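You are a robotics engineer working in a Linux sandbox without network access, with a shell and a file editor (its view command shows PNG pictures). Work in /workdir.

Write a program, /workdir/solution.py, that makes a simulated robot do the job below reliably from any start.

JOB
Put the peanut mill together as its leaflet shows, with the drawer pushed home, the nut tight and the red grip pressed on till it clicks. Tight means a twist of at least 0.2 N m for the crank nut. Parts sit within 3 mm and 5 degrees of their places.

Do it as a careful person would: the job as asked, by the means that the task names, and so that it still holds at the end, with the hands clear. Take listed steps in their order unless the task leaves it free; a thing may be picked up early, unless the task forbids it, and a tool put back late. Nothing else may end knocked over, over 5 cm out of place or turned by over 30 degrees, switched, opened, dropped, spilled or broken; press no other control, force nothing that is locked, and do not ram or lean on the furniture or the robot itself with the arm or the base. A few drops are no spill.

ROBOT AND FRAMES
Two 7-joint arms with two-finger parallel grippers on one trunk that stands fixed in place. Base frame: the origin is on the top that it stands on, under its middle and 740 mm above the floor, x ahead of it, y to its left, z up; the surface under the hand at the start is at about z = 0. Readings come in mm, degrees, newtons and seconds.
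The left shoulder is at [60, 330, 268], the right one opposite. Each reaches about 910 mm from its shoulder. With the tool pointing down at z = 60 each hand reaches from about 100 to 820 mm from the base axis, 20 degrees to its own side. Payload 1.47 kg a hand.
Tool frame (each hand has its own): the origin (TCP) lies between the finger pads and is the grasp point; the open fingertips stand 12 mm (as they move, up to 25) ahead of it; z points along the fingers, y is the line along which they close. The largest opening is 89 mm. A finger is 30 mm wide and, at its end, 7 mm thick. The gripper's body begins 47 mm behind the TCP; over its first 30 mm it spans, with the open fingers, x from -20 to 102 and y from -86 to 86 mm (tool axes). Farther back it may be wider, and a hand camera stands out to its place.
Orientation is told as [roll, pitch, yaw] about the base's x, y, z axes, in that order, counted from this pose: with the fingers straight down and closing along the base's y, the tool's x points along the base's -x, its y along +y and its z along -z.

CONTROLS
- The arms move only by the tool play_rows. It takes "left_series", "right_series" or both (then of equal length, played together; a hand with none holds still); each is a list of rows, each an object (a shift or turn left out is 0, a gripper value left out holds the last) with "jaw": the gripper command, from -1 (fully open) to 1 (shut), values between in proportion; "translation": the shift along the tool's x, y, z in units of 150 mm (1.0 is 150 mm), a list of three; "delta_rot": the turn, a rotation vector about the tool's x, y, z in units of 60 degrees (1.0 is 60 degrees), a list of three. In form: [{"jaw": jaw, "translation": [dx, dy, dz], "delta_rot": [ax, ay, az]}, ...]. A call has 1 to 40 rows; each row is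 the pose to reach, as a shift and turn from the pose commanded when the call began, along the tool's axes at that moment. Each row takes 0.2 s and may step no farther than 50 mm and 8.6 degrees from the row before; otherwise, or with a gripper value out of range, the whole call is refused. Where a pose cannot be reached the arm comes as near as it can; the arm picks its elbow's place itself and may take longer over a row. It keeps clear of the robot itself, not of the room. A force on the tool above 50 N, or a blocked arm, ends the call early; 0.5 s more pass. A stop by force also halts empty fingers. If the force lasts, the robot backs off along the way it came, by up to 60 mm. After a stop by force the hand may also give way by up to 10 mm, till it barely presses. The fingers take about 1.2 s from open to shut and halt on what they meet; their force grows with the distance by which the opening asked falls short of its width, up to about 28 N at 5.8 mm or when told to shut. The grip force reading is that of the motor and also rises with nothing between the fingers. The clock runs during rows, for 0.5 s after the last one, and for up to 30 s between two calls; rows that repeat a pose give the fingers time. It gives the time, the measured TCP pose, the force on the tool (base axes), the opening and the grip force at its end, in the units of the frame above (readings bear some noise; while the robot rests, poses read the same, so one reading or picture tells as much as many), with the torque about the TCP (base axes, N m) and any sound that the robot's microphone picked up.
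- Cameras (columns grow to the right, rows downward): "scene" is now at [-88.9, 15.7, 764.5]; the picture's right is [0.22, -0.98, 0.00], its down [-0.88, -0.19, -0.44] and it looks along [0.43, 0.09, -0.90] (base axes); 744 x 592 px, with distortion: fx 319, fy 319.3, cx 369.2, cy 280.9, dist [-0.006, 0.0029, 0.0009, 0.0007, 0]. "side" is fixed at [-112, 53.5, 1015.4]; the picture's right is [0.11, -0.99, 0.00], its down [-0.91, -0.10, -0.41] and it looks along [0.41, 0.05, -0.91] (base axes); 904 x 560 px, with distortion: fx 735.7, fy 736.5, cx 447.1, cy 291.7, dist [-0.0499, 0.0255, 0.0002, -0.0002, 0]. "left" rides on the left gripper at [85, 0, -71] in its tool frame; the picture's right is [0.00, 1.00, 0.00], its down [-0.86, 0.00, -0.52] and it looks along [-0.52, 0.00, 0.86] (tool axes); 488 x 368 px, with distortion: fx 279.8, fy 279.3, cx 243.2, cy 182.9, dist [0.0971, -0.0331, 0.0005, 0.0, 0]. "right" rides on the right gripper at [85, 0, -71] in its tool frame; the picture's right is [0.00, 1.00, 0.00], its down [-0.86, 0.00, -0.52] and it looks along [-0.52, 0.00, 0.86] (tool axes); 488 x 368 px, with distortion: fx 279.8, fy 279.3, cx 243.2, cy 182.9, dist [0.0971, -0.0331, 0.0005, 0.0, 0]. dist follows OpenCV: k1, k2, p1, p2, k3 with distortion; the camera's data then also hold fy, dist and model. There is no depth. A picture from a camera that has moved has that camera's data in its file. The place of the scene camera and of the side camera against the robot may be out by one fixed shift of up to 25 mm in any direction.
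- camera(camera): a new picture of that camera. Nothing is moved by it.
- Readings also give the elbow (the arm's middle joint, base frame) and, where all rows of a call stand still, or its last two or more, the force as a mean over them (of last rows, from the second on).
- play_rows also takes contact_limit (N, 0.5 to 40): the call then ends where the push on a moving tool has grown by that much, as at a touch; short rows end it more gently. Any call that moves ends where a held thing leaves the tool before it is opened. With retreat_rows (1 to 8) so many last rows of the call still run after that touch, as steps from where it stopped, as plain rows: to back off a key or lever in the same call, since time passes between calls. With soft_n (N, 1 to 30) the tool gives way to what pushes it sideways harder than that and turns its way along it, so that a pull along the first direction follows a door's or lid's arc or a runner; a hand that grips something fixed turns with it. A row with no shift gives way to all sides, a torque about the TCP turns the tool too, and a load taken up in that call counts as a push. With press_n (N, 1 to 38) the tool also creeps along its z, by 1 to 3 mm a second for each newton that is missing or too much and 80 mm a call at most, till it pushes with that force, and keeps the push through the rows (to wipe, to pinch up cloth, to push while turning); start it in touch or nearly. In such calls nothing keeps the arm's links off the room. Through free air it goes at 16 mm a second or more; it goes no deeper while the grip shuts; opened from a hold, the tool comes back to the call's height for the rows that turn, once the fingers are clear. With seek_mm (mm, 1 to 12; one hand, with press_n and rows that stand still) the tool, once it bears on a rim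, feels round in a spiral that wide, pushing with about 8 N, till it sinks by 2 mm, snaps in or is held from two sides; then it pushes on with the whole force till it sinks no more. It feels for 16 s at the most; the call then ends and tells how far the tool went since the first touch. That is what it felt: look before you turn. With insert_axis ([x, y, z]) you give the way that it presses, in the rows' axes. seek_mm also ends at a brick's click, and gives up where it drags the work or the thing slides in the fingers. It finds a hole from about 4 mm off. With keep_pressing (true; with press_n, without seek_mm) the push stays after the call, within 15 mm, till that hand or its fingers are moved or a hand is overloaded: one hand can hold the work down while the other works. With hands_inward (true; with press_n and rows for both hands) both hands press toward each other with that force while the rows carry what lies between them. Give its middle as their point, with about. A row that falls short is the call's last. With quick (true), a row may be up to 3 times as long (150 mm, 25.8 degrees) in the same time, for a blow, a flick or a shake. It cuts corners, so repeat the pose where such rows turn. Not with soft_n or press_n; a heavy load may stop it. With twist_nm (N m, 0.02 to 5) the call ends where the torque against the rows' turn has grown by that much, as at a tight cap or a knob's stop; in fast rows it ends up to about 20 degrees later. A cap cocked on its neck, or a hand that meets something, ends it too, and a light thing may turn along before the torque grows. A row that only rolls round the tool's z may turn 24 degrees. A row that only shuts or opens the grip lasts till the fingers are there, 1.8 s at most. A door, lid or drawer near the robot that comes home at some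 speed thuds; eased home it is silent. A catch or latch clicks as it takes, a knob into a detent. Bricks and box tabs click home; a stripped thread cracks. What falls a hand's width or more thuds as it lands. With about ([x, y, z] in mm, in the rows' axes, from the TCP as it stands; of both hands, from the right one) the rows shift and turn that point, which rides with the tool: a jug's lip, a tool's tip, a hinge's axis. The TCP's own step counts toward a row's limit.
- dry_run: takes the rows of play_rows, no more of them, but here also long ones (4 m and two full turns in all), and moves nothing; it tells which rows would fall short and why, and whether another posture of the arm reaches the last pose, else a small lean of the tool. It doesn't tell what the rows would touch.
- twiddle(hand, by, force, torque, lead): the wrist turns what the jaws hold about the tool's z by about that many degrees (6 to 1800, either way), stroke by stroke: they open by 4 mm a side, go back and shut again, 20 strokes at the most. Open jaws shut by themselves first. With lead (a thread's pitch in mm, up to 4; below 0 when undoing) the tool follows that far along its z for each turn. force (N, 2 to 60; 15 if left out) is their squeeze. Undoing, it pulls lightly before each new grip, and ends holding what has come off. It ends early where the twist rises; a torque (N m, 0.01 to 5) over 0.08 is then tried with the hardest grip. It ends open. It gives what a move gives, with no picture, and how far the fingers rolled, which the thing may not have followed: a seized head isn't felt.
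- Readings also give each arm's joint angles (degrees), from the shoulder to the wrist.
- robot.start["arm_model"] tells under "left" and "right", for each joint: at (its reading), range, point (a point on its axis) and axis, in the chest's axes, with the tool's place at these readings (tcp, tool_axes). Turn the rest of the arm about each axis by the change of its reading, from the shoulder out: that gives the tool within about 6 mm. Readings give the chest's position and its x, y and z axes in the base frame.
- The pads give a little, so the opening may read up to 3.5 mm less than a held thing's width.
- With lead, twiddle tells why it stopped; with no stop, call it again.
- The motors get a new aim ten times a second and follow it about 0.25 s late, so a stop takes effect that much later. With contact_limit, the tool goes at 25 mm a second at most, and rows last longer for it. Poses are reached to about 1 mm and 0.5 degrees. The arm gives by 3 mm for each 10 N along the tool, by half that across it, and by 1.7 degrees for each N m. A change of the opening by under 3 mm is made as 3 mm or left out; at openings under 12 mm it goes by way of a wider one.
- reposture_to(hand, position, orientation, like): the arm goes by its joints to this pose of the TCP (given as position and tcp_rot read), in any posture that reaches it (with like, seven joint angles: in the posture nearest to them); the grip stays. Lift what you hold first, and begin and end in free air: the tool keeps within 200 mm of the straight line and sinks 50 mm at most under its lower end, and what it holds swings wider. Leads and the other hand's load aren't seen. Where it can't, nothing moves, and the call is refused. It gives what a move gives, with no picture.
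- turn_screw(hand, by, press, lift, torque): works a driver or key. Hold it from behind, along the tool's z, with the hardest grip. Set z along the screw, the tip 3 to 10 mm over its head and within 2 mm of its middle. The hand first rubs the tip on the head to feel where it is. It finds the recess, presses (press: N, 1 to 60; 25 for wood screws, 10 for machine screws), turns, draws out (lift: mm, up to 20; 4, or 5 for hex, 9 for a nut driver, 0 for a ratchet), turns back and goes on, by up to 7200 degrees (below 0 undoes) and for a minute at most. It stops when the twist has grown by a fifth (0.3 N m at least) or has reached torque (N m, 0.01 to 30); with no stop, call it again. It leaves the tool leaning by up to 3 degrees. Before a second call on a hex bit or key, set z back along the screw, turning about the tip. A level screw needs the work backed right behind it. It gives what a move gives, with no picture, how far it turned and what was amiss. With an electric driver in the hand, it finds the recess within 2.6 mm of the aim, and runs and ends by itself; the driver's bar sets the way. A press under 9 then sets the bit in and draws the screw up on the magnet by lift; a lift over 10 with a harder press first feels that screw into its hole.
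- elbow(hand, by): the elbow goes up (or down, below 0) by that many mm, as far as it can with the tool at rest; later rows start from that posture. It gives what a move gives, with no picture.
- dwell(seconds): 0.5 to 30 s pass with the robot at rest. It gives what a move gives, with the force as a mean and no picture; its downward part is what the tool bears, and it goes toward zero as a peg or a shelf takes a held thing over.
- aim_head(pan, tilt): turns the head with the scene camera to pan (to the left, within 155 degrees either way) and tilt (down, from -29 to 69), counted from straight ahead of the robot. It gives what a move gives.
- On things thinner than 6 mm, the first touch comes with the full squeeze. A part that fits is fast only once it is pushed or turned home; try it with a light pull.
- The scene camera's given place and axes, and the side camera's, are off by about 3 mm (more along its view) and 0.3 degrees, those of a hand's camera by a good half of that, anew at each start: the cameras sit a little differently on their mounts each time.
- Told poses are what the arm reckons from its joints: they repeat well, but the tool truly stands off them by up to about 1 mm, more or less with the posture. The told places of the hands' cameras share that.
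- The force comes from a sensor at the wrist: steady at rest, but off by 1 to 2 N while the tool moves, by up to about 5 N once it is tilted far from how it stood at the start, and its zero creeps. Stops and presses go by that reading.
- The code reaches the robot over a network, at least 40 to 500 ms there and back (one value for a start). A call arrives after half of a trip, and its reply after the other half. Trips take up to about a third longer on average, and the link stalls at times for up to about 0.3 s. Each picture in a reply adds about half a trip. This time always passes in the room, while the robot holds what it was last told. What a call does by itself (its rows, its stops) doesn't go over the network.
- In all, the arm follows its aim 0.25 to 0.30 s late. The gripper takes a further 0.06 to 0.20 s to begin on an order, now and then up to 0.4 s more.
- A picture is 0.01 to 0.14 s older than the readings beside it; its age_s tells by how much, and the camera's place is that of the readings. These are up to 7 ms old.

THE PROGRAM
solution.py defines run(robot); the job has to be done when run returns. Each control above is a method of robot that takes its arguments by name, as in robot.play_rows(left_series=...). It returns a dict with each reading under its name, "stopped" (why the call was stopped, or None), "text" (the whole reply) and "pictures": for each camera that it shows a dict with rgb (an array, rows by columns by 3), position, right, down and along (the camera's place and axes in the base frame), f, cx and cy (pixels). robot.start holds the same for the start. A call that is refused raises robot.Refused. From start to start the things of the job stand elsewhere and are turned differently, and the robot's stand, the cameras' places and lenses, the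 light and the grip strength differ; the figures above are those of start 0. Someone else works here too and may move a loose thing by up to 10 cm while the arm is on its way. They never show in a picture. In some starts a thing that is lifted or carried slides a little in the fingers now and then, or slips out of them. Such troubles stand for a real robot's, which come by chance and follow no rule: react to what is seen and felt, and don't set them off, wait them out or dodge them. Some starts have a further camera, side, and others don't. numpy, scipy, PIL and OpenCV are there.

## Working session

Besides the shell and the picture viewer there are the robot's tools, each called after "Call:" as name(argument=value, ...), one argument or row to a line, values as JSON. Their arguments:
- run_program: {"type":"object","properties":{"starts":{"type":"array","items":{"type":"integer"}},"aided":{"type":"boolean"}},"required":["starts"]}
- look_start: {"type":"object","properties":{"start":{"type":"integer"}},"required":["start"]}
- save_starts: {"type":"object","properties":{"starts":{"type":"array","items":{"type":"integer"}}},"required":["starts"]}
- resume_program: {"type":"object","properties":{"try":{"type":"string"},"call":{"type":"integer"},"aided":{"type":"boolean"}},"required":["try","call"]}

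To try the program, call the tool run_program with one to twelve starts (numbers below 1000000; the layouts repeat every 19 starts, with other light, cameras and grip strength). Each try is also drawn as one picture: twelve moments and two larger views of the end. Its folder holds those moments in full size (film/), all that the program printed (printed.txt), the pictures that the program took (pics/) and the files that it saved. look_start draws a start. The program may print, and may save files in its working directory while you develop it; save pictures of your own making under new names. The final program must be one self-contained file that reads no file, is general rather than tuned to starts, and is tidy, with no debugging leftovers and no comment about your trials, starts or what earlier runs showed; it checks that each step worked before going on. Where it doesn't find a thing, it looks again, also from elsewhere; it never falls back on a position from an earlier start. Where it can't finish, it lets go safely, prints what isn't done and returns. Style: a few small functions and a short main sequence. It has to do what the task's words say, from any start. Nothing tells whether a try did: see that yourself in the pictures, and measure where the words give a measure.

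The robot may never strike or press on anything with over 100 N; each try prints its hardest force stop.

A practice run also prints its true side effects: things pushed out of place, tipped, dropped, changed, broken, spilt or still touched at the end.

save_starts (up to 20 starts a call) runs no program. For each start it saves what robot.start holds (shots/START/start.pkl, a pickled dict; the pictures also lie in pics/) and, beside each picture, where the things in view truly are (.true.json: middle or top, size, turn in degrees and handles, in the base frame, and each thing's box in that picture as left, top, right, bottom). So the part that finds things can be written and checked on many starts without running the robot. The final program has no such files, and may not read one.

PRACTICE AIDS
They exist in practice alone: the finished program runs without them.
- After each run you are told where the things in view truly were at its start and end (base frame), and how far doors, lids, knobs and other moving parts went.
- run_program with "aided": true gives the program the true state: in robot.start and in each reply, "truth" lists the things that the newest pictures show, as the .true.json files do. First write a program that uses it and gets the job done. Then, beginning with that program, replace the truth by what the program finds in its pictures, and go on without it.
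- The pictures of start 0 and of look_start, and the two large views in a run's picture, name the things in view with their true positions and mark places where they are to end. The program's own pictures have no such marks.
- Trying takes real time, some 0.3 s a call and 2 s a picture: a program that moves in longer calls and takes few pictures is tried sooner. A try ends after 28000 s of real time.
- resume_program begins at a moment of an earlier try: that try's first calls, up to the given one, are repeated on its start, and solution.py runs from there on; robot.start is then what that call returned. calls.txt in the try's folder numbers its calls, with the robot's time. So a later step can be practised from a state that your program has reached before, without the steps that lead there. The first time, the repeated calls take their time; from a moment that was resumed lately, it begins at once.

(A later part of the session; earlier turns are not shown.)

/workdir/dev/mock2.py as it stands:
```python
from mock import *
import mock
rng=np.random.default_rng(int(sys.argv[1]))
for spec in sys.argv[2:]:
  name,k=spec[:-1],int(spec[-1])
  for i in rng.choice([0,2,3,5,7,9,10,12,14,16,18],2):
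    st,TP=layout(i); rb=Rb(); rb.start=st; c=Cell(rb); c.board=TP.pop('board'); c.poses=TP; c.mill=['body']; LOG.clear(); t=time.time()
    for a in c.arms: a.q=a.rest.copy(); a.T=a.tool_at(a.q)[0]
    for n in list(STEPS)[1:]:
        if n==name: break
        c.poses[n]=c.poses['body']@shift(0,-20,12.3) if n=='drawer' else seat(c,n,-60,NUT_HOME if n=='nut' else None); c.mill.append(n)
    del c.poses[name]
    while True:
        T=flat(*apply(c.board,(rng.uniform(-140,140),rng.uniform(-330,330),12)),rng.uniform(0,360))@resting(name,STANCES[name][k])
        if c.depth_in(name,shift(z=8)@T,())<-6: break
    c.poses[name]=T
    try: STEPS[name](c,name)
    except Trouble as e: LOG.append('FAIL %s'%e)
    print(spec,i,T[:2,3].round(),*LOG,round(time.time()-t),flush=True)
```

```bash
cd /workdir; cut -c1-260 $(ls -dt runs/*/ | head -1)log.txt; cd dev; (python mock2.py 1 drawer1 drawer2 drawer3 drawer4 ring1 hopper1 hopper2 > /tmp/m1.txt 2>&1 &); python mock2.py 2 guide1 crank1 crank2 crank3 nut1 nut2 grip2 > /tmp/m2.txt 2>&1; sleep 30; cut -c1-230 /tmp/m1.txt /tmp/m2.txt
```

```text
824   confirm body 0.43 [ 0.1  0.2 -0. ]
826   confirm guide 0.61 [1.9 1.7 0. ]
826 clasp guide left tilt 45/45 [ 320.   -146.26  136.65] tilt 0.6 yaw 21.8
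843   confirm guide 0.56 [ 1.   0.2 -0.1]
853  width 12.0 10.9 36.9
863   confirm guide 0.61 [0.5 0.1 0.2]
863 DONE guide True real 985
863  TRUE body (319 -148 12.0 t0 y149) spindle(1 -0 57.5 t2 y-153) guide(-1 -3 124.8 t0 y118) nut(-1 -3 160.0 t2 y-106) grip(-1 -71 155.0 t2 y-27)
866   confirm body 0.48 [ 0.8  0.  -0. ]
868 crank yaw 59.9 share 0.43 3
870   confirm body 0.52 [ 0.3  0.3 -0. ]
882   roll -89 {'twist_nm': 0.1} z 201.5 F [0.7 0.7 0.4] M [-0.11, 0.08, 0.01] q7 28 
890 crank yaw 148.4 share 0.49 3
892   confirm body 0.52 [-0.7 -0.3 -0. ]
900   roll 0 {'twist_nm': 0.1} z 201.5 F [0.8 0.9 0.2] M [-0.11, 0.06, 0.0] q7 30 
909   confirm body 0.53 [ 0.5  0.4 -0. ]
918   roll 0 {'twist_nm': 0.1} z 201.5 F [0.7 0.7 0. ] M [-0.06, 0.09, -0.01] q7 -59 
923 DONE crank True real 1051
923  TRUE body (319 -148 12.0 t0 y149) spindle(0 0 57.5 t1 y-64) crank(-1 -0 147.6 t1 y0) nut(1 -0 160.0 t1 y-17) grip(69 -1 155.0 t1 y62)
931  TRUE body (319 -148 12.0 t0 y149) drawer(-1 -20 12.5 t0 y0) ring(-1 -1 66.0 t0 y33) spindle(0 0 57.5 t1 y-64) hopper(1 -1 76.0 t0 y82) guide(0 -0 124.8 t0 y119) crank(-1 -0 147.6 t1 y0) nut(1 -0 160.0 t1 y-17) grip(69 -1 155.0 t1 y62)
drawer1 9 [ 476. -229.] cra:r0/0 t0 >(293,151) rin:l0/0 t0 >(310,-210) FAIL no hand can take the drawer in a way that suits its place 7
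drawer1 9 [308. 144.] gui:l0/0 t0 >(340,-210) rin:l0/0 t0 >(430,150) rin:l0/0 t0 >(250,-120) rin:l0/0 t0 >(430,150) rin:l0/0 t0 >(250,-120) rin:l0/0 t0 >(430,150) rin:l0/0 t0 >(250,-120) rin:l0/0 t0 >(430,150) FAIL no hand can tak
drawer2 9 [ 466. -307.] cra:r30/30 t0 >(293,151) rin:l0/0 t0 >(310,-210) FAIL no hand can take the drawer in a way that suits its place 8
drawer2 9 [444.   6.] gui:l0/0 t0 >(310,180) rin:l0/0 t0 >(340,-210) FAIL no hand can take the drawer in a way that suits its place 5
drawer3 18 [271. 211.] dra:r0/180 t90 >(250,-39) gui:l0/0 t0 >(340,240) gri:l8/90 t82 >(289,15) gui:l0/0 t0 >(280,-150) gui:l0/0 t0 >(340,240) gui:l0/0 t0 >(280,-150) gui:l0/0 t0 >(340,240) gui:l0/0 t0 >(280,-150) FAIL no hand can
drawer3 14 [ 301. -331.] dra:l0/180 t90 >(278,95) cra:r0/0 t0 >(215,-7) cra:r0/0 t0 >(248,-96) gui:r0/0 t0 >(315,235) gui:r0/0 t0 >(437,179) gui:r0/0 t0 >(314,265) gui:r0/0 t0 >(437,179) gui:r0/0 t0 >(314,265) FAIL no hand can tak
drawer4 3 [259. -29.] FAIL no hand can take the drawer in a way that suits its place 1
guide1 16 [253. 276.] gui:l47/120 t55 >(228,-226) gui:l0/0 5
guide1 3 [397. 149.] gui:l47/120 t55 >(404,7) gui:r0/0 3
crank1 16 [284. 176.] team300r cra:r45/90 t45 >(259,-136) cra:l0/0 6
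crank1 0 [279.  46.] team300r cra:r15/90 t45 >(282,-88) cra:l0/0 4
crank2 18 [410. 344.] team300r cra:l0/90 t45 >(343,140) cra:l0/0 3
crank2 7 [ 361. -183.] team300r cra:l0/90 t45 >(340,160) cra:r0/0 5
crank3 10 [444. 150.] team300r cra:l36/135 t60 >(416,-150) cra:r0/0 9
crank3 9 [501.  14.] team300r cra:l36/135 t60 >(367,174) cra:r0/0 5
nut1 12 [ 259. -197.] team60l nut:r45/135 t90 >(273,90) nut:r0/90 9
nut1 2 [420. 230.] team300r team-60r nut:l45/135 t90 >(304,116) nut:l15/75 6
nut2 7 [350. 308.] team300r team-60r nut:l0/90 2
nut2 7 [457.  49.] team300r team-60r nut:l15/105 3
grip2 10 [ 326. -187.] team300r team-60r gri:l45/135 t82 >(389,165) gri:l7/75 6
grip2 5 [212. 247.] team300r team-60r gri:r15/165 t180 >(352,-62) gri:r0/180 t180 >(231,-36) gri:r30/150 t82 >(338,-72) gri:l7/75 18
```

```bash
cd /workdir; ls; wc -l src/*.py; cat dev/build.sh; cat /tmp/m1.txt | tail -30
```

```text
dev
pics
runs
shots
solution.py
src
src_039
src_041
src_042
src_048
start0
v
  196 src/a_geo.py
   47 src/b_parts.py
  150 src/c_vis.py
  321 src/d_arm.py
   95 src/e_cell.py
  195 src/f_find.py
  235 src/g_plan.py
  223 src/h_steps.py
  245 src/i_crank.py
  146 src/j_main.py
 1853 total
#!/bin/bash
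# usage: build.sh extra files...
cd /workdir; cat src/*.py "$@" > solution.py
drawer1 9 [ 476. -229.] cra:r0/0 t0 >(293,151) rin:l0/0 t0 >(310,-210) FAIL no hand can take the drawer in a way that suits its place 7
drawer1 9 [308. 144.] gui:l0/0 t0 >(340,-210) rin:l0/0 t0 >(430,150) rin:l0/0 t0 >(250,-120) rin:l0/0 t0 >(430,150) rin:l0/0 t0 >(250,-120) rin:l0/0 t0 >(430,150) rin:l0/0 t0 >(250,-120) rin:l0/0 t0 >(430,150) FAIL no hand can take the drawer in a way that suits its place 28
drawer2 9 [ 466. -307.] cra:r30/30 t0 >(293,151) rin:l0/0 t0 >(310,-210) FAIL no hand can take the drawer in a way that suits its place 8
drawer2 9 [444.   6.] gui:l0/0 t0 >(310,180) rin:l0/0 t0 >(340,-210) FAIL no hand can take the drawer in a way that suits its place 5
drawer3 18 [271. 211.] dra:r0/180 t90 >(250,-39) gui:l0/0 t0 >(340,240) gri:l8/90 t82 >(289,15) gui:l0/0 t0 >(280,-150) gui:l0/0 t0 >(340,240) gui:l0/0 t0 >(280,-150) gui:l0/0 t0 >(340,240) gui:l0/0 t0 >(280,-150) FAIL no hand can take the drawer in a way that suits its place 26
drawer3 14 [ 301. -331.] dra:l0/180 t90 >(278,95) cra:r0/0 t0 >(215,-7) cra:r0/0 t0 >(248,-96) gui:r0/0 t0 >(315,235) gui:r0/0 t0 >(437,179) gui:r0/0 t0 >(314,265) gui:r0/0 t0 >(437,179) gui:r0/0 t0 >(314,265) FAIL no hand can take the drawer in a way that suits its place 23
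drawer4 3 [259. -29.] FAIL no hand can take the drawer in a way that suits its place 1
drawer4 12 [400. 267.] hop:l0/0 t0 >(310,120) spi:r30/30 t97 >(372,-101) gui:l0/0 t0 >(310,240) spi:l8/105 t97 >(441,-62) gui:l0/0 t0 >(430,150) spi:l8/105 t97 >(372,-101) gui:l0/0 t0 >(310,240) spi:l8/105 t97 >(441,-62) FAIL no hand can take the drawer in a way that suits its place 20
ring1 9 [ 414. -157.] rin:r30/60 t0 >(280,180) rin:r0/0 4
ring1 16 [255. 186.] rin:l45/45 t0 >(251,-80) rin:l0/0 4
hopper1 10 [ 182. -157.] hop:l30/150 t68 >(290,296) hop:r55/15 22
```

```bash
cd /workdir; cat src/a_geo.py src/b_parts.py
```

```text
"""Assembles the peanut mill: drawer, ring, spindle, hopper, guide, crank, nut, grip.

Lengths are in mm, angles in degrees, poses are 4x4 matrices. Parts are found by fitting
the edges of their shapes to the hand cameras' pictures.
"""
import contextlib
import functools
import itertools

import cv2
import numpy as np
from scipy.sparse.csgraph import dijkstra
from scipy.spatial.transform import Rotation

# ---------------------------------------------------------------- geometry

EYE = np.eye(4)
UP = np.array([0.0, 0.0, 1.0])
DOWN = np.diag([-1.0, 1.0, -1.0, 1.0])
inv = np.linalg.inv


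class Trouble(Exception):
    """A step did not go as planned."""


class Slipped(Trouble):
    """A part has left the fingers."""


def norm(v):
    return np.linalg.norm(v, axis=-1)


def unit(v):
    return v / (norm(v)[..., None] + 1e-12)


def shift(x=0.0, y=0.0, z=0.0):
    T = np.eye(4)
    T[:3, 3] = x, y, z
    return T


def turn(x=0.0, y=0.0, z=0.0):
    """The turn by a rotation vector."""
    T = np.eye(4)
    T[:3, :3] = cv2.Rodrigues(np.radians([x, y, z]))[0]
    return T


def apply(T, points):
    return np.asarray(points) @ T[:3, :3].T + T[:3, 3]


def about(point, T):
    """The move T, made about the point."""
    return shift(*point) @ T @ shift(*-np.array(point))


def turn_of(T):
    return Rotation.from_matrix(T[..., :3, :3]).as_rotvec(degrees=True)


def tilt_of(T):
    return np.degrees(np.arccos(np.clip(T[2, 2], -1, 1)))


def heading(v):
    return np.degrees(np.arctan2(v[1], v[0]))


def wrap(angle, period=360):
    return (angle + period / 2) % period - period / 2


def flat(x, y, z, yaw=0.0):
    return shift(x, y, z) @ turn(z=yaw)


class Box:
    def __init__(self, x, y, z, at=EYE):
        self.lo, self.hi = np.array([x, y, z], float).T
        self.at, self.back = at, inv(at)
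        points, ways = [], []
        for k in range(3):
            n = max(1, int((self.hi[k] - self.lo[k]) / 2.5))
            along = self.lo[k] + (np.arange(n) + 0.5) / n * (self.hi[k] - self.lo[k])
            for corner in itertools.product(*[r for j, r in enumerate((x, y, z)) if j != k]):
                points.append(np.insert(np.tile(np.array(corner, float), (n, 1)), k, along, 1))
                ways.append(np.tile(EYE[k, :3], (n, 1)))
        self.points, self.ways = np.vstack(points), np.vstack(ways)

    def gap(self, points):
        q = np.abs(points - (self.lo + self.hi) / 2) - (self.hi - self.lo) / 2
        return norm(np.maximum(q, 0)) + np.minimum(q.max(-1), 0)

    def edges(self, eye):
        return self.points, self.ways


class Lathe:
    """A solid of revolution about z; the profile (r, z) runs counter-clockwise."""

    def __init__(self, *profile, at=EYE):
        self.profile = np.array(profile, float)
        self.at, self.back = at, inv(at)
        points, ways = [], []
        for r, z in self.profile[self.profile[:, 0] > 0]:
            a = np.linspace(0, 2 * np.pi, max(16, int(2.5 * r)), endpoint=False)
            points.append(np.c_[r * np.cos(a), r * np.sin(a), 0 * a + z])
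            ways.append(np.c_[-np.sin(a), np.cos(a), 0 * a])
        self.points, self.ways = np.vstack(points), np.vstack(ways)
        self.lo = np.array([0, self.profile[:, 1].min() - 30])
        solid = np.zeros(np.ceil((self.profile.max(0) + 30 - self.lo) * 8).astype(int)[::-1], np.uint8)
        cv2.fillPoly(solid, [np.round((self.profile - self.lo) * 8).astype(np.int32)], 1)
        outside, inside = (cv2.distanceTransform(m, cv2.DIST_L2, 5) for m in (1 - solid, solid))
        self.table = (outside - inside) / 8

    def gap(self, points):
        q = (np.stack([np.hypot(points[..., 0], points[..., 1]), points[..., 2]], -1) - self.lo) * 8
        k = np.clip(q, 0, np.array(self.table.shape[::-1]) - 1)
        cell = np.round(k).astype(int)
        return self.table[cell[..., 1], cell[..., 0]] + norm(q - k) / 8

    def edges(self, eye):
        """The rims, and the outline of each outer face as seen from the eye."""
        points, ways = [self.points], [self.ways]
        far, towards = np.hypot(*eye[:2]) + 1e-9, np.arctan2(eye[1], eye[0])
        for a, b in zip(self.profile, np.roll(self.profile, -1, 0)):
            dr, dz = b - a
            cos = (a[0] + dr / dz * (eye[2] - a[1])) / far if dz > 0.5 else 1
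            if abs(cos) < 1:
                n = max(1, int(norm(b - a) / 2))
                line = a + (b - a) * (np.arange(n)[:, None] + 0.5) / n
                for t in towards + np.arccos(cos), towards - np.arccos(cos):
                    plane = np.array([[np.cos(t), np.sin(t), 0], [0, 0, 1]])
                    points.append(line @ plane)
                    ways.append(np.tile(unit(b - a) @ plane, (n, 1)))
        return np.vstack(points), np.vstack(ways)


class Lines:
    """Bare edges, each given by its two ends."""
    at = back = EYE

    def __init__(self, ends):
        lines = [np.linspace(a, b, 3 + int(norm(b - a) / 1.5)) for a, b in np.array(ends)]
        self.points, self.ways = np.vstack(lines), np.vstack([unit(np.gradient(line, axis=0)) for line in lines])

    def gap(self, points):
        return np.ones(points.shape[:-1])

    def edges(self, eye):
        return self.points, self.ways


def tube(inner, outer, z0, z1, at=EYE):
    return Lathe((inner, z0), (outer, z0), (outer, z1), (inner, z1), at=at)


class Shape:
    SIGHT = np.cumsum(np.minimum(1.0 + 0.2 * np.arange(55), 2.8))

    def __init__(self, *solids):
        self.solids, self.seen = solids, {}
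        for box in (s for s in solids if isinstance(s, Box)):
            corners = 0.5 * np.array(list(itertools.product((-1, 1), repeat=3))) * (1 - box.ways[:, None])
            sharp = (self.gap(apply(box.at, box.points[:, None] + corners)) < 0).sum(1) % 4 > 0
            box.points, box.ways = box.points[sharp], box.ways[sharp]
        points = np.vstack([apply(s.at, s.points) for s in solids])
        self.middle = (points.min(0) + points.max(0)) / 2
        self.radius = norm(points - self.middle).max()
        self.hull = points[np.unique(np.round(points / 9), axis=0, return_index=True)[1]]
        self.points = points

    def gap(self, points):
        return np.min([s.gap(apply(s.back, points)) for s in self.solids], 0)

    def hides(self, points, eye, depth=0.3):
        return (self.gap(points[:, None] + unit(eye - points)[:, None] * self.SIGHT[:, None]) < -depth).any(1)

    def edges(self, eye, every=1):
        """Points on the edges that the eye sees, and the edges' directions there."""
        found = [(s, *s.edges(apply(s.back, eye))) for s in self.solids]
        points = np.vstack([apply(s.at, p) for s, p, _ in found])[::every]
        ways = np.vstack([w @ s.at[:3, :3].T for s, _, w in found])[::every]
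        seen = ~self.hides(points, eye)
        return points[seen], ways[seen]

    def sketch(self, eye):
        """A few of the edges, as seen from about the eye's direction."""
        key = tuple(np.round(6 * unit(eye - self.middle)))
        if key not in self.seen:
            self.seen[key] = self.edges(self.middle + 50 * np.array(key), 1 + len(self.points) // 110)
        return self.seen[key]


# ---------------------------------------------------------------- the parts (z up when assembled)

SHAPES = {
    "body": Shape(Box((-70, 70), (-70, 70), (0, 11.3)), Box((-50, -29.2), (-50, 50), (11.3, 56)),
                  Box((29.2, 50), (-50, 50), (11.3, 56)), Box((-50, 50), (42, 50), (11.3, 56)),
                  Box((-50, 50), (-50, 50), (56, 66)), tube(26.7, 36, 66, 76), tube(0, 18.1, 65, 66),
                  tube(4.8, 8.8, 65, 66.4)),
    "hopper": Shape(Lathe((26.8, 0), (30.8, 0), (30.8, 12.8), (50, 46.6), (50, 56), (47.3, 56), (47.3, 46.8), (26.8, 12.8))),
    "guide": Shape(Lathe((50.8, 0), (54.6, 0), (54.6, 10.5), (43.7, 10.5), (43.7, 7), (50.8, 7)), tube(7.6, 11.6, 7, 20.7),
                   *[Box((-3.7, 3.7), (11, 44), (7, 10.5), turn(z=a)) for a in (0, 120, 240)]),
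    "drawer": Shape(Box((-27.5, -24.5), (-31, 58), (0, 39.7)), Box((24.5, 27.5), (-31, 58), (0, 39.7)),
                    Box((-27.5, 27.5), (55, 58), (0, 39.7)), Box((-27.5, 27.5), (-31, 58), (0, 3)),
                    Box((-35, 35), (-38, -31), (0, 43)),
                    Lathe((0, 38), (3.9, 38), (3.9, 49.3), (8.8, 49.3), (8.8, 56.5), (0, 56.5), at=shift(z=22) @ turn(90))),
    "ring": Shape(Lathe((18.7, 0), (24.9, 0), (26, 1.1), (26, 20.9), (24.9, 22), (18.7, 22))),
    "stand": Shape(tube(4.8, 18, 0, 11)),
    "crank": Shape(tube(4.6, 11.1, 0, 12.4), Box((9, 78.5), (-7.1, 7.1), (0, 8.4)), tube(0, 3.6, 8.4, 24, shift(69.5))),
    "spindle": Shape(Lathe((0, 0), (4, 0), (4, 9.5), (16, 9.5), (7.5, 34), (6, 34), (6, 90.7), (4.7, 90.7), (4.7, 101),
                           (2.6, 101), (2.6, 113), (0, 113))),
    "grip": Shape(Lathe((3.8, 0), (10.6, 0), (10.6, 16.7), (13.9, 23.3), (13.9, 30.2), (7.7, 36), (0, 36), (0, 16), (3.8, 16))),
    "nut": Shape(Lathe((3.8, 0), (9, 0), (9, 4), (13.7, 4), (13.7, 14.2), (3.8, 14.2))),
    "board": Shape(Box((-170, 170), (-380, 380), (0, 12))),
}
BOARD_TOP = 12
ROUND = ("hopper", "ring", "stand", "spindle", "grip", "nut")
SYMMETRY = {"body": 90, "guide": 120, **dict.fromkeys(ROUND, 1)}
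# The ways in which each thing can rest: turns from upright.
STANCES = {
    "body": [EYE], "stand": [EYE],
    "hopper": [EYE, turn(y=180), turn(y=68)],
    "guide": [EYE, turn(y=167)],
    "drawer": [EYE, turn(y=90), turn(y=-90), turn(y=180), turn(x=-90)],
    "ring": [EYE, turn(y=90)],
    "crank": [EYE, turn(x=90), turn(x=-90), turn(y=-9) @ turn(x=180)],
    "spindle": [EYE, turn(y=97)],
    "grip": [turn(y=82), EYE, turn(y=180)],
    "nut": [EYE, turn(y=180), turn(y=90)],
}


def resting(name, stance):
    """The pose of a thing that rests on z = 0 with its middle over the origin."""
    shape = SHAPES[name]
    x, y, _ = apply(stance, shape.middle)
    return shift(-x, -y, -apply(stance, shape.points)[:, 2].min()) @ stance
```

```bash
cd /workdir; cat src/c_vis.py src/d_arm.py
```

```text
# ---------------------------------------------------------------- seeing

COMPASS = np.array([f(np.radians(np.arange(0, 180, 15))) for f in (np.cos, np.sin)])


class View:
    """A picture, its camera and its colour gradients."""

    def __init__(self, picture, lens=EYE):
        self.rgb = picture["rgb"]
        self.told = shift(*picture["position"])
        self.told[:3, :3] = Rotation.from_matrix(np.array([picture[k] for k in ("right", "down", "along")]).T).as_matrix()
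        self.T = self.told @ lens
        self.f = np.array([picture["f"], picture.get("fy", picture["f"])])
        self.centre, self.dist = np.array([picture["cx"], picture["cy"]]), picture.get("dist", np.zeros(5))
        self.size = np.array(self.rgb.shape[1::-1])
        image = self.rgb.astype(np.float32)
        sharp, level = cv2.GaussianBlur(image, (0, 0), 0.7), cv2.GaussianBlur(image, (0, 0), 5) + 25
        self.slopes = [cv2.Scharr(sharp, -1, *d, scale=1 / 32) / level for d in ((1, 0), (0, 1))]
        self.shade = np.full(image.shape[:2], 1e4, np.float32)

    def project(self, points):
        local = (points - self.T[:3, 3]) @ self.T[:3, :3]
        x, y = (local[..., k] / np.maximum(local[..., 2], 1) for k in (0, 1))
        k1, k2, p1, p2, k3 = self.dist
        r2 = np.minimum(x * x + y * y, 2.2)
        g = 1 + r2 * (k1 + r2 * (k2 + r2 * k3))
        return np.stack([x * g + 2 * p1 * x * y + p2 * (r2 + 2 * x * x),
                         y * g + 2 * p2 * x * y + p1 * (r2 + 2 * y * y)], -1) * self.f + self.centre

    def depth(self, points):
        return (points - self.T[:3, 3]) @ self.T[:3, 2]

    def block(self, balls):
        """Notes where balls (x, y, z, radius) are in the way."""
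        balls = balls[self.depth(balls[:, :3]) > balls[:, 3] + 10]
        balls = balls[np.argsort(-self.depth(balls[:, :3]))]
        for pixel, depth, radius in zip(self.project(balls[:, :3]), self.depth(balls[:, :3]), balls[:, 3]):
            cv2.circle(self.shade, [int(c) for c in pixel.round()], int(self.f[0] * radius / depth * 1.15 + 2), depth, -1)

    def shows(self, points):
        pixels, depth = self.project(points), self.depth(points)
        u, v = np.moveaxis(np.clip(pixels, 0, self.size - 1).astype(int), -1, 0)
        return ((pixels > 3) & (pixels < self.size - 4)).all(-1) & (depth > 20) & (depth < self.shade[v, u])

    def outline(self, points, ways):
        """Pixels of edge points, their normals in the picture and the edge's length there per mm."""
        pixels = self.project(points)
        along = self.project(points + ways) - pixels
        return pixels, unit(along)[:, ::-1] * (1, -1), norm(along)

    def crossings(self, pixels, normals, reach):
        """The edges met along each normal: their distances and weights."""
        t = np.arange(-reach, reach + 0.1, 0.5)
        at = (pixels[:, None] + normals[:, None] * t[:, None]).astype(np.float32)
        gx, gy = (cv2.remap(g, at, None, cv2.INTER_CUBIC) for g in self.slopes)
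        nx, ny = normals.T[..., None, None]
        across, along = norm(gx * nx + gy * ny), norm(gy * nx - gx * ny)[:, 1:-1]
        a, b, c = across[:, :-2], across[:, 1:-1], across[:, 2:]
        peak = (b > a) & (b >= c)
        weight = peak * b * b / (b * b + 0.05 ** 2) * np.exp(-(2 * along / (b + 1e-6)) ** 2)
        return t[1:-1] + peak * 0.25 * (a - c) / np.minimum(a - 2 * b + c, -1e-9), weight

    def edge_maps(self, spread, known):
        """For 8 directions, how clearly an edge passes near each pixel; and which pixels are still unexplained."""
        gx, gy = self.slopes
        a, b = (gx * gx - gy * gy).sum(-1), 2 * (gx * gy).sum(-1)
        energy, angle = np.hypot(a, b), np.degrees(np.arctan2(b, a)) / 2
        disc = cv2.getStructuringElement(cv2.MORPH_ELLIPSE, (2 * spread + 1,) * 2)
        strength = energy / (energy + 0.035 ** 2)
        maps = np.array([cv2.dilate(strength * np.exp(-(wrap(angle - 22.5 * k, 180) / 22) ** 2), disc) for k in range(8)])
        usable = (self.shade > 5e3).astype(np.uint8)
        for shape, T in known:
            if (self.depth(apply(T, shape.hull)) > 20).all():
                cv2.fillConvexPoly(usable, cv2.convexHull(self.project(apply(T, shape.points)).astype(np.int32)), 0)
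        usable[[0, -1]] = usable[:, [0, -1]] = 0
        usable = cv2.erode(usable, disc)
        return ((maps - 0.6 * maps.mean(0)) * usable).astype(np.float32), usable


def fit(shape, T, views, doubt=(3, 3, 3, 5, 5, 5), blur=3.0, axes=EYE, others=()):
    """Fits a shape's edges to the views, from the pose T on.

    doubt tells how far off T may be along and about the axes, blur how far off its edges may look (mm).
    Returns the pose, the share of its edges that were found, and how many mm of edge were in view.
    """
    frame = shift(*apply(T, shape.middle)) @ turn(*turn_of(axes))
    start, stiffness, x = T, 1 / np.array(doubt, float) ** 2, np.zeros(6)
    for k, sigma in enumerate(np.geomspace(blur, 0.3, 8)):
        if k in (0, 4):
            sights = [(v, *visible_edges(shape, T, v, others)) for v in views]
            sights = [s for s in sights if len(s[1]) > 3]
        H, g, found, count = np.diag(stiffness), -stiffness * x, 0, 0
        for view, points, ways in sights:
            points = apply(T, points)
            pixels, normals, length = view.outline(points, ways @ T[:3, :3].T)
            scale = view.f[0] / view.depth(points).mean()
            wide = max(0.7, sigma * scale)
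            t, weight = view.crossings(pixels, normals, int(2.5 * wide) + 2)
            weight *= np.exp(-0.5 * (t / wide) ** 2)
            miss, weight = (weight * t).sum(1) / (weight.sum(1) + 1e-9), weight.sum(1)
            size = np.minimum(length, 2)
            weight = size * weight / (weight + 0.3)
            pull = np.stack([((view.project(points + a) - pixels) * normals).sum(1) for a in frame[:3, :3].T], 1)
            J = np.c_[pull, np.radians(np.cross(apply(inv(frame), points) - x[:3], pull))]
            H, g = H + J.T @ (J * weight[:, None]) / 4, g + J.T @ (weight * miss) / 4
            across = (normals @ COMPASS) ** 2
            found, count = found + (weight @ across / (size @ across + 1e-9)).min() * size.sum(), count + size.sum()
        x += np.linalg.solve(H, g)
        T = frame @ shift(*x[:3]) @ turn(*x[3:]) @ inv(frame) @ start
    return T, found / (count + 1e-9), count


def visible_edges(shape, T, view, others):
    if not view.shows(apply(T, shape.hull)).any():
        return (), ()
    eye = view.T[:3, 3]
    points, ways = shape.edges(apply(inv(T), eye))
    seen = view.shows(apply(T, points))
    for other, at in others:
        if norm(apply(at, other.middle) - apply(T, shape.middle)) < other.radius + shape.radius + 60:
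            seen[seen] = ~other.hides(apply(inv(at) @ T, points[seen]), apply(inv(at), eye), 0)
    return points[seen], ways[seen]


def sweep(shape, rest, yaws, tiles, grid, views, maps):
    """Scores the shape, resting as given, at each yaw and at each grid point of each tile."""
    scores = np.zeros((len(tiles), len(yaws), len(grid)))
    for i, tile in enumerate(tiles):
        poses = [flat(*tile, yaw) @ rest for yaw in yaws]
        total, count, full = np.zeros((3, len(yaws), len(grid)))
        for view, (strength, usable) in zip(views, maps):
            if (np.abs(view.project(apply(poses[0], shape.hull)) - view.size / 2) > view.size / 2).any(1).all():
                continue
            drawn = [(T, *shape.sketch(apply(inv(T), view.T[:3, 3]))) for T in poses]
            points, ways = np.vstack([apply(T, p) for T, p, _ in drawn]), np.vstack([w @ T[:3, :3].T for T, _, w in drawn])
            pixels, normals, _ = view.outline(points, ways)
            slide = np.stack([view.project(points + a) - pixels for a in EYE[:2, :3]], 2).astype(np.float32)
            at = pixels.astype(np.float32)[..., None] + slide @ grid.T + 0.5
            u, v = (np.clip(at[:, k], 0, view.size[k] - 1).astype(np.int32) for k in (0, 1))
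            cell = v * view.size[0] + u
            kind = np.round(heading(normals.T) / 22.5).astype(np.int32) % 8 * usable.size
            starts = np.cumsum([0] + [len(p) for _, p, _ in drawn[:-1]])
            total += np.add.reduceat(strength.take(cell + kind[:, None]), starts)
            count += np.add.reduceat(usable.take(cell), starts, dtype=np.int32)
            full = np.maximum(full, len(points) / len(yaws))
        scores[i] = total / (count + 0.7 * full + 1)
    return scores


# ---------------------------------------------------------------- arms

CAMERA = np.array([85.0, 0.0, -71.0])
CAMERA_LOOKS = np.array([-0.516, 0.0, 0.857])
WIDEST = 88.8
PALM = np.array([(0, y, -73, 27) for y in (-27, 0, 27)] + [(0, y, -108, 35) for y in (-20, 20)]
                + [(x, y, -56, 10) for x in (-15, 15) for y in (-42, -20, 0, 20, 42)]
                + [(0, 0, -145, 44), (-42, 0, -96, 22), (89, 0, -79, 21), (60, 0, -100, 11)], float)
FINGER = np.array([(-6, 14, -47, 10), (6, 14, -47, 10), (0, 26, -59, 10), (0, 34, -70, 10), (0, 33, -84, 10)]
                  + [(x, 7.5, -z, 7) for z in (15, 25, 35) for x in (-3, 3)]
                  + [(x, 3.5, -z, 3.5) for z in (3.3, 10, 17, 24, 31, 38) for x in (-11.8, -6, 0, 6, 11.8)], float)
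ROUGH_HAND = np.r_[:len(PALM) + 7, len(PALM) + len(FINGER) + np.arange(7)]
# Balls round the left arm's links: link, place from the shoulder with all joints at zero, radius.
LINKS = np.array([(0, 0, 0, z, 62) for z in (-230, -160, -90)] + [(1, 0, y, 0, 55) for y in (-35, 35)]
                 + [(1, 0, 0, z, 62) for z in (70, 140)] + [(2, 15, 0, 220, 60)]
                 + [(3, 52, y, 293, 52) for y in (-35, 35)] + [(3, -15, 0, z, 55) for z in (340, 400, 460)]
                 + [(4, -25, 0, z, 58) for z in (520, 580)] + [(4, -25, y, 635, 45) for y in (-35, 35)]
                 + [(5, -100, 0, z, 42) for z in (635, 685)]
                 + [(3, 52, 75, 293, 50), (3, 5, 72, 315, 46), (3, -25, 50, 345, 50)], float)
# The room that the controller wants round the first links of a hand's own arm, and round those of the other arm.
OWN_ROOM, MATE_ROOM = np.outer([25] * 3 + [30] * 4, EYE[3]), np.outer([25] * 3 + [55] * 5, EYE[3])
POST = np.array([(0, 0, 40, 62), (5, 0, 110, 62)] + [(-50 - z / 9, 0, z, 48) for z in range(150, 850, 60)], float)


# The outline of the open fingers, as the hand's camera sees it.
FINGERS = Shape(Lines([np.array(ends) * (1, side, 1) for side in (1, -1) for ends in (
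    ((-11, 44.4, 10.3), (10, 44.4, 10.3)), ((-14.6, 44.4, -13), (-14.55, 44.4, 7.5)),
    ((13.7, 47.5, 11.55), (13.7, 49.8, 11.55)), ((13.7, 52.8, -1), (13.7, 52.8, 9.5)))]))


def fingertip(width):
    """How far the fingertips stand ahead of the TCP at this opening."""
    return np.sqrt(55 ** 2 - (width / 2 - 8.9) ** 2) - 30


def hand_balls(tools, width, load=None):
    """Balls (x, y, z, radius) that fill the gripper and its load, for each tool pose."""
    finger = FINGER + (0, width / 2, fingertip(width), 0)
    balls = np.vstack([PALM, finger, finger * (1, -1, 1, 1)])
    if load:
        points = apply(load[1], SHAPES[load[0]].hull)
        balls = np.vstack([balls, np.c_[points, np.ones(len(points))]])
    placed = np.c_[balls[:, :3], np.ones(len(balls))] @ tools.transpose(0, 2, 1)
    placed[..., 3] = balls[:, 3]
    return placed


def ball_gap(a, b):
    return (norm(a[:, :, None, :3] - b[..., None, :, :3]) - a[:, :, None, 3] - b[..., None, :, 3]).min((1, 2))


class Arm:
    def __init__(self, cell, side):
        self.cell, self.side, self.held, self.helping = cell, side, None, False
        self.rest = np.array([-25.0 if side == "left" else -45.0, -20, 0, 145, 0, 55, 0])
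        start = cell.robot.start
        model = start["arm_model"][side]
        self.read(start)
        self.zero, self.range = np.array(model["at"]), np.array(model["range"])
        self.point, self.axis = np.array(model["point"]) + start["chest position"], unit(np.array(model["axis"]))
        self.cross = np.array([np.cross(EYE[:3, :3], a) for a in self.axis])
        self.tool = inv(self.frames(self.q)[0, 6]) @ self.T
        self.spin = np.sign(self.axis[6] @ self.T[:3, 2])
        self.link = LINKS[:, 0].astype(int)
        upright = inv(self.frames(np.zeros(7))[0, self.link])
        places = LINKS[:, 1:4] * (1, np.sign(self.point[0, 1]), 1) + self.point[0]
        self.link_balls = upright @ np.c_[places, np.ones(len(LINKS))][..., None]
        self.lens, self.shunned, self.trail, self.grip = EYE, [], [], 0

    def read(self, reply):
        self.T = shift(*reply[self.side + "_position"])
        self.T[:3, :3] = Rotation.from_euler("xyz", reply[self.side + "_tcp_rot"], degrees=True).as_matrix()
        self.T = self.T @ DOWN
        self.q, self.force = (np.array(reply[self.side + k], float) for k in ("_joint angles", "_wrist_force"))
        self.width, self.twist = reply[self.side + "_gripper_width"], reply[self.side + "_moment"][2]

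    # Kinematics, for many postures at once.

    def frames(self, q):
        a = np.radians(np.atleast_2d(q) - self.zero)[..., None, None]
        G = np.tile(EYE, a.shape[:2] + (1, 1))
        G[..., :3, :3] += np.sin(a) * self.cross + (1 - np.cos(a)) * (self.cross @ self.cross)
        G[..., :3, 3] = self.point - (G[..., :3, :3] @ self.point[..., None])[..., 0]
        for j in range(1, 7):
            G[:, j] = G[:, j - 1] @ G[:, j]
        return G

    def tool_at(self, q):
        return self.frames(q)[:, 6] @ self.tool

    def solve(self, goals, q, rounds=14):
        """Postures near q for the tool poses, and which of them reach their pose."""
        q, stiff = np.array(q, float), np.array([1, 1, 0.3, 1, 1, 1, 1])
        for _ in range(rounds):
            G = self.frames(q)
            T = G[:, 6] @ self.tool
            axis = (G[..., :3, :3] @ self.axis[..., None])[..., 0]
            point = (G[..., :3, :3] @ self.point[..., None])[..., 0] + G[..., :3, 3]
            J = np.concatenate([np.cross(axis, T[:, None, :3, 3] - point), 250 * axis], 2) * stiff[:, None]
            spin = turn_of(goals[:, :3, :3] @ T[:, :3, :3].transpose(0, 2, 1))
            miss = np.c_[goals[:, :3, 3] - T[:, :3, 3], 250 * np.radians(spin)]
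            step = np.degrees(J @ np.linalg.solve(J.transpose(0, 2, 1) @ J + 60 * np.eye(6), miss[..., None]))[..., 0]
            q += stiff * step / np.maximum(1, np.abs(step).max(1, keepdims=True) / 30)
            q[:, :6] = np.clip(q[:, :6], self.range[:6, 0] + 3, self.range[:6, 1] - 3)
        return q, norm(miss) < 1

    def postures(self, goals, swivel=0):
        """Postures for the tool poses with the elbow up, or swung aside."""
        out = goals[:, :2, 3] - 220 * goals[:, :2, 2] - self.point[0, :2]
        q = np.tile([0.0, 0, 0, 125, 0, 55, 0], (len(goals), 1))
        q[:, 0], q[:, 2] = heading(out.T) * np.sign(self.axis[0, 2]) - swivel, swivel
        q[:, 6] = self.spin * turn_of(inv(self.tool_at(q)) @ goals)[:, 2]
        q, reached = self.solve(goals, q, 24)
        q[:, 6] = wrap(q[:, 6])
        return q, reached & (np.abs(q[:, 6]) < 170)

    def balls(self, q, width, load=None):
        """Balls that fill the links, and balls that fill the hand and its load."""
        G = self.frames(q)
        links = (G[:, self.link] @ self.link_balls)[..., 0]
        links[..., 3] = LINKS[:, 4]
        return links, hand_balls(G[:, 6] @ self.tool, width, load)

    def gaps(self, q, width, skip=(), load=None, mate_q=None):
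        """The clearance of the arm and its load (name, pose in the tool's frame), and that from the controller's limits."""
        links, hand = self.balls(q, width, load)
        moving = np.concatenate([links[:, 5:], hand[:, ROUGH_HAND]], 1)
        mate = self.cell.mate(self)
        their_links, their_hand = mate.balls(mate.q if mate_q is None else mate_q, mate.width)
        robot = np.vstack([POST, their_links[0], their_hand[0, ROUGH_HAND]])
        room = self.cell.gap(np.concatenate([links[:, 5:] + (0, 0, 0, 6), hand], 1), skip)
        return (np.minimum(room, ball_gap(moving, robot) - 6),
                np.minimum(ball_gap(moving[:, 8:], links[:, :7] + OWN_ROOM), ball_gap(moving, their_links[:, :8] + MATE_ROOM)))

    def gap(self, q, width=None, skip=(), load=None, mate_q=None):
        return np.minimum(*self.gaps(q, self.width if width is None else width, skip, load, mate_q))

    def reach(self, tools, width, skip=(), ways=(), mate_q=None):
        """For each tool pose the best posture at the end of the last way, and how awkward it is (inf: out of reach).

        A way (move, back) leads from the pose by a move in the room, and back along the tool; from 50 back, the fingers are open.
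        """
        mate = self.cell.mate(self)
        mate_q = mate_q if mate_q is not None else mate.q if mate.helping else mate.rest
        tools, swivel = np.tile(tools, (3, 1, 1)), np.repeat([0, 50, -50], len(tools))
        q, cost, worst = np.zeros((len(tools), 7)), np.full(len(tools), np.inf), np.zeros(len(tools))
        k = np.flatnonzero(np.tile(self.cell.gap(hand_balls(tools[:len(tools) // 3], width), skip) > 1.5, 3))
        first = None
        for n, (move, back) in enumerate([(EYE, 0), *ways]):
            if not len(k):
                break
            goals = move @ tools[k] @ shift(z=-back)
            q[k], reached = self.postures(goals, swivel[k]) if first is None else self.solve(goals, first[k])
            first = q.copy() if first is None else first
            k = k[reached]
            gap, room = self.gaps(q[k], WIDEST if back >= 50 else width, skip, None, mate_q)
            spare = np.minimum(q[k] - self.range[:, 0], self.range[:, 1] - q[k]).min(1)
            worst[k] = np.maximum(worst[k], 8 / np.clip(gap, 1, 15) + 12 / np.clip(spare, 1, 25) + np.maximum(0, 10 - room) / 2.5)
            k = k[(gap > 1.5) & (spare > 2.9) & (room > (1.5 if n == len(ways) else -18))]
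        cost[k] = (worst + np.abs(swivel) / 40 + np.abs(q[:, 6]) / 200 + norm((q - self.q)[:, :6]) / 200)[k]
        for posture in self.shunned:
            cost += 20 * (np.abs(q - posture).max(1) < 20)
        best = cost.reshape(3, -1).argmin(0) * (len(tools) // 3) + np.arange(len(tools) // 3)
        return q[best], cost[best]

    def calibrate(self, picture):
        """Finds from the open fingers how far the camera sits from its told place."""
        view = View(picture)
        starts = [shift(*view.T[:3, :3] @ (x, y, z)) @ self.T for x in (-2, 2) for y in (-1.5, 1.5) for z in (-6, 0, 6)]
        seen = max((fit(FINGERS, T, [view], (4, 4, 6, 0.01, 0.01, 0.01), 2.5, view.T) for T in starts), key=lambda f: f[1])[0]
        self.lens = shift(*(self.T - seen)[:3, 3] @ view.T[:3, :3])

    # Moves.

    def call(self, control, **arguments):
        reply = getattr(self.cell.robot, control)(**arguments)
        for arm in self.cell.arms:
            arm.read(reply)
        self.cell.heard += str(reply.get("heard", ""))
        if reply["stopped"] and self.lost():
            raise Slipped("the %s slipped out" % self.held[0])
        return reply

    def lost(self):
        """Whether the fingers have closed on what they should hold."""
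        return self.held and self.width < max(self.grip - 3, self.grip / 2)

    def rows(self, goal, step=30, turning=8):
        move = inv(self.T) @ goal
        way, spin = move[:3, 3], turn_of(move)
        n = int(min(40, np.ceil(max(norm(way) / step, norm(spin) / turning, 1))))
        return [{"translation": list(way * k / n / 150), "delta_rot": list(spin * k / n / 60)} for k in range(1, n + 1)]

    def play(self, rows, **options):
        return self.call("play_rows", **{self.side + "_series": rows}, **options)

    def line(self, goal, step=30, turning=8, **options):
        self.trail.append(self.T[:3, 3])
        return self.play(self.rows(goal, step, turning), **options)

    def retrace(self):
        """Goes back the way that the tool has come since it last travelled."""
        trail, self.trail = self.trail, []
        for place in trail[::-1]:
            here = self.T[:3, 3]
            if norm(place - here) > 8 and norm(place - trail[0]) < norm(here - trail[0]):
                self.play(self.rows(shift(*place - here) @ self.T, 5), contact_limit=12)

    def dry_run(self, goal, *steps):
        return self.cell.robot.dry_run(**{self.side + "_series": self.rows(goal, *steps)})["text"]

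    def may_reach(self, goal):
        """False for a pose so near to an arm's base that the controller allows it in no posture."""
        if self.cell.from_bases(goal[:3, 3]) > 200:
            return True
        self.cell.mate(self).park()
        return "no clear posture" not in self.dry_run(goal, 4000, 360)

    def jaws(self, width):
        return self.play([{"jaw": float(np.clip(1 - 2 * width / WIDEST, -1, 1))}])

    def spread(self):
        """Opens the fingers fully if there is room for that."""
        if self.width < WIDEST - 3 and self.gaps(self.q, WIDEST)[0][0] > 0:
            self.jaws(WIDEST)

    def free(self, a, b, margin):
        """Whether the straight way between two postures keeps the margin, as far as its ends do."""
        share = np.linspace(0, 1, 3 + int(np.abs((b - a) * (1, 1, 1, 1, 0.6, 0.6, 0.25)).max() / 1.2))[:, None]
        q = a + (b - a) * share
        gap, place = self.gap(q, load=self.held), self.tool_at(q)[:, :3, 3]
        ends = [gap[k] - 2 + 0.08 * norm(place - place[k]) for k in (0, -1)]
        return (gap > np.minimum(margin, np.minimum(*ends))).all()

    def vias(self, ends, attempt):
        """Postures at several heights along the way; after the first attempt also some with the tool upright, and some at random."""
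        rng, tools = np.random.default_rng(attempt), self.tool_at(ends)
        shares, rises = (8, (0, 25, 55, 95, 140, 190)) if self.held else (5, (40, 80, 130, 190))
        seeds = np.repeat(np.linspace(*ends, shares), len(rises), 0)
        lifted = self.tool_at(seeds)
        lifted[:, 2, 3] = np.minimum(tools[:, 2, 3].min() + np.tile(rises, shares), 270)
        swing, reached = self.solve(lifted, seeds)
        if not attempt:
            return swing[reached]
        upright = [(pan, lean, 0, 125 - lean, 0, 55, ends[:, 6].mean()) for pan in range(-50, 71, 20) for lean in (-20, 10, 40)]
        found = np.vstack([swing, upright])
        spread = found[rng.integers(len(found), size=40 * attempt)] + rng.normal(0, 18, (40 * attempt, 7))
        return np.clip(np.vstack([found, spread]), self.range[:, 0] + 3, self.range[:, 1] - 3)

    def route(self, goal, margin, attempt):
        """The shortest free chain of postures to the goal; a load is kept as low as can be."""
        ends = np.array([self.q, goal])
        nodes = np.vstack([ends, self.vias(ends, attempt)])
        nodes = nodes[(self.gap(nodes, load=self.held) > margin) | (np.arange(len(nodes)) < 2)]
        cost, checked = 25 + norm((nodes[:, None] - nodes) * (1, 1, 1, 1, 0.7, 0.7, 0.4)), set()
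        if self.held:
            places = (self.tool_at(nodes) @ self.held[1])[:, :3, 3]
            z = places[:, 2] / 90
            cost += (norm(places[:, None] - places) + cost) * (z[:, None] ** 2 + z[:, None] * z + z ** 2) / 3
        for _ in range(300):
            length, before = dijkstra(cost, indices=0, return_predecessors=True)
            if not np.isfinite(length[1]):
                break
            path = [1]
            while path[0]:
                path.insert(0, before[path[0]])
            for a, b in zip(path, path[1:]):
                if (a, b) not in checked and not self.free(nodes[a], nodes[b], margin):
                    cost[a, b] = cost[b, a] = 0
                    break
                checked.add((a, b))
            else:
                return nodes[path]
        return None

    def reposture(self, q):
        T = self.tool_at(q)[0] @ DOWN
        angles = cv2.RQDecomp3x3(T[:3, :3])[0]
        self.trail = []
        reply = self.call("reposture_to", hand=self.side, position=list(T[:3, 3]), orientation=list(angles), like=list(q))
        return reply["stopped"]

    def travel(self, goal):
        """Goes to a posture round whatever is in the way."""
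        for attempt in range(5):
            path = self.route(goal, 20 - 3 * attempt, attempt)
            if path is None:
                continue
            try:
                for a, b in zip(path, path[1:]):
                    n = int(np.ceil((1 + attempt) * np.abs((b - a) / (60, 60, 90, 60, 90, 80, 360)).max() + 1e-6))
                    for k in range(1, n + 1):
                        if self.reposture(a + (b - a) * k / n):
                            self.shunned.append(goal)
                            raise Trouble("the %s arm met something on its way" % self.side)
                return
            except self.cell.robot.Refused:
                continue
        self.shunned.append(goal)
        raise Trouble("the %s arm finds no way" % self.side)

    def park(self, first=True):
        """Goes to rest, after the other arm if that bars the way."""
        if self.helping or np.abs(self.rest - self.q)[:6].max() < 8:
            return
        rest = np.r_[self.rest[:6], np.clip(self.q[6], -120, 120)]
        if first and self.route(rest, 14, 1) is None:
            self.cell.mate(self).park(False)
        self.travel(rest)

    def go(self, posture):
        self.cell.mate(self).park()
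        self.travel(posture)


def facing(target, distance, yaw, pitch, roll=0):
    """The tool pose from which the hand's camera has the target in the middle; at pitch 31 it looks straight down."""
    T = turn(z=yaw) @ turn(y=pitch) @ turn(x=roll) @ DOWN
    return shift(*(target - apply(T, CAMERA + CAMERA_LOOKS * distance))) @ T
```

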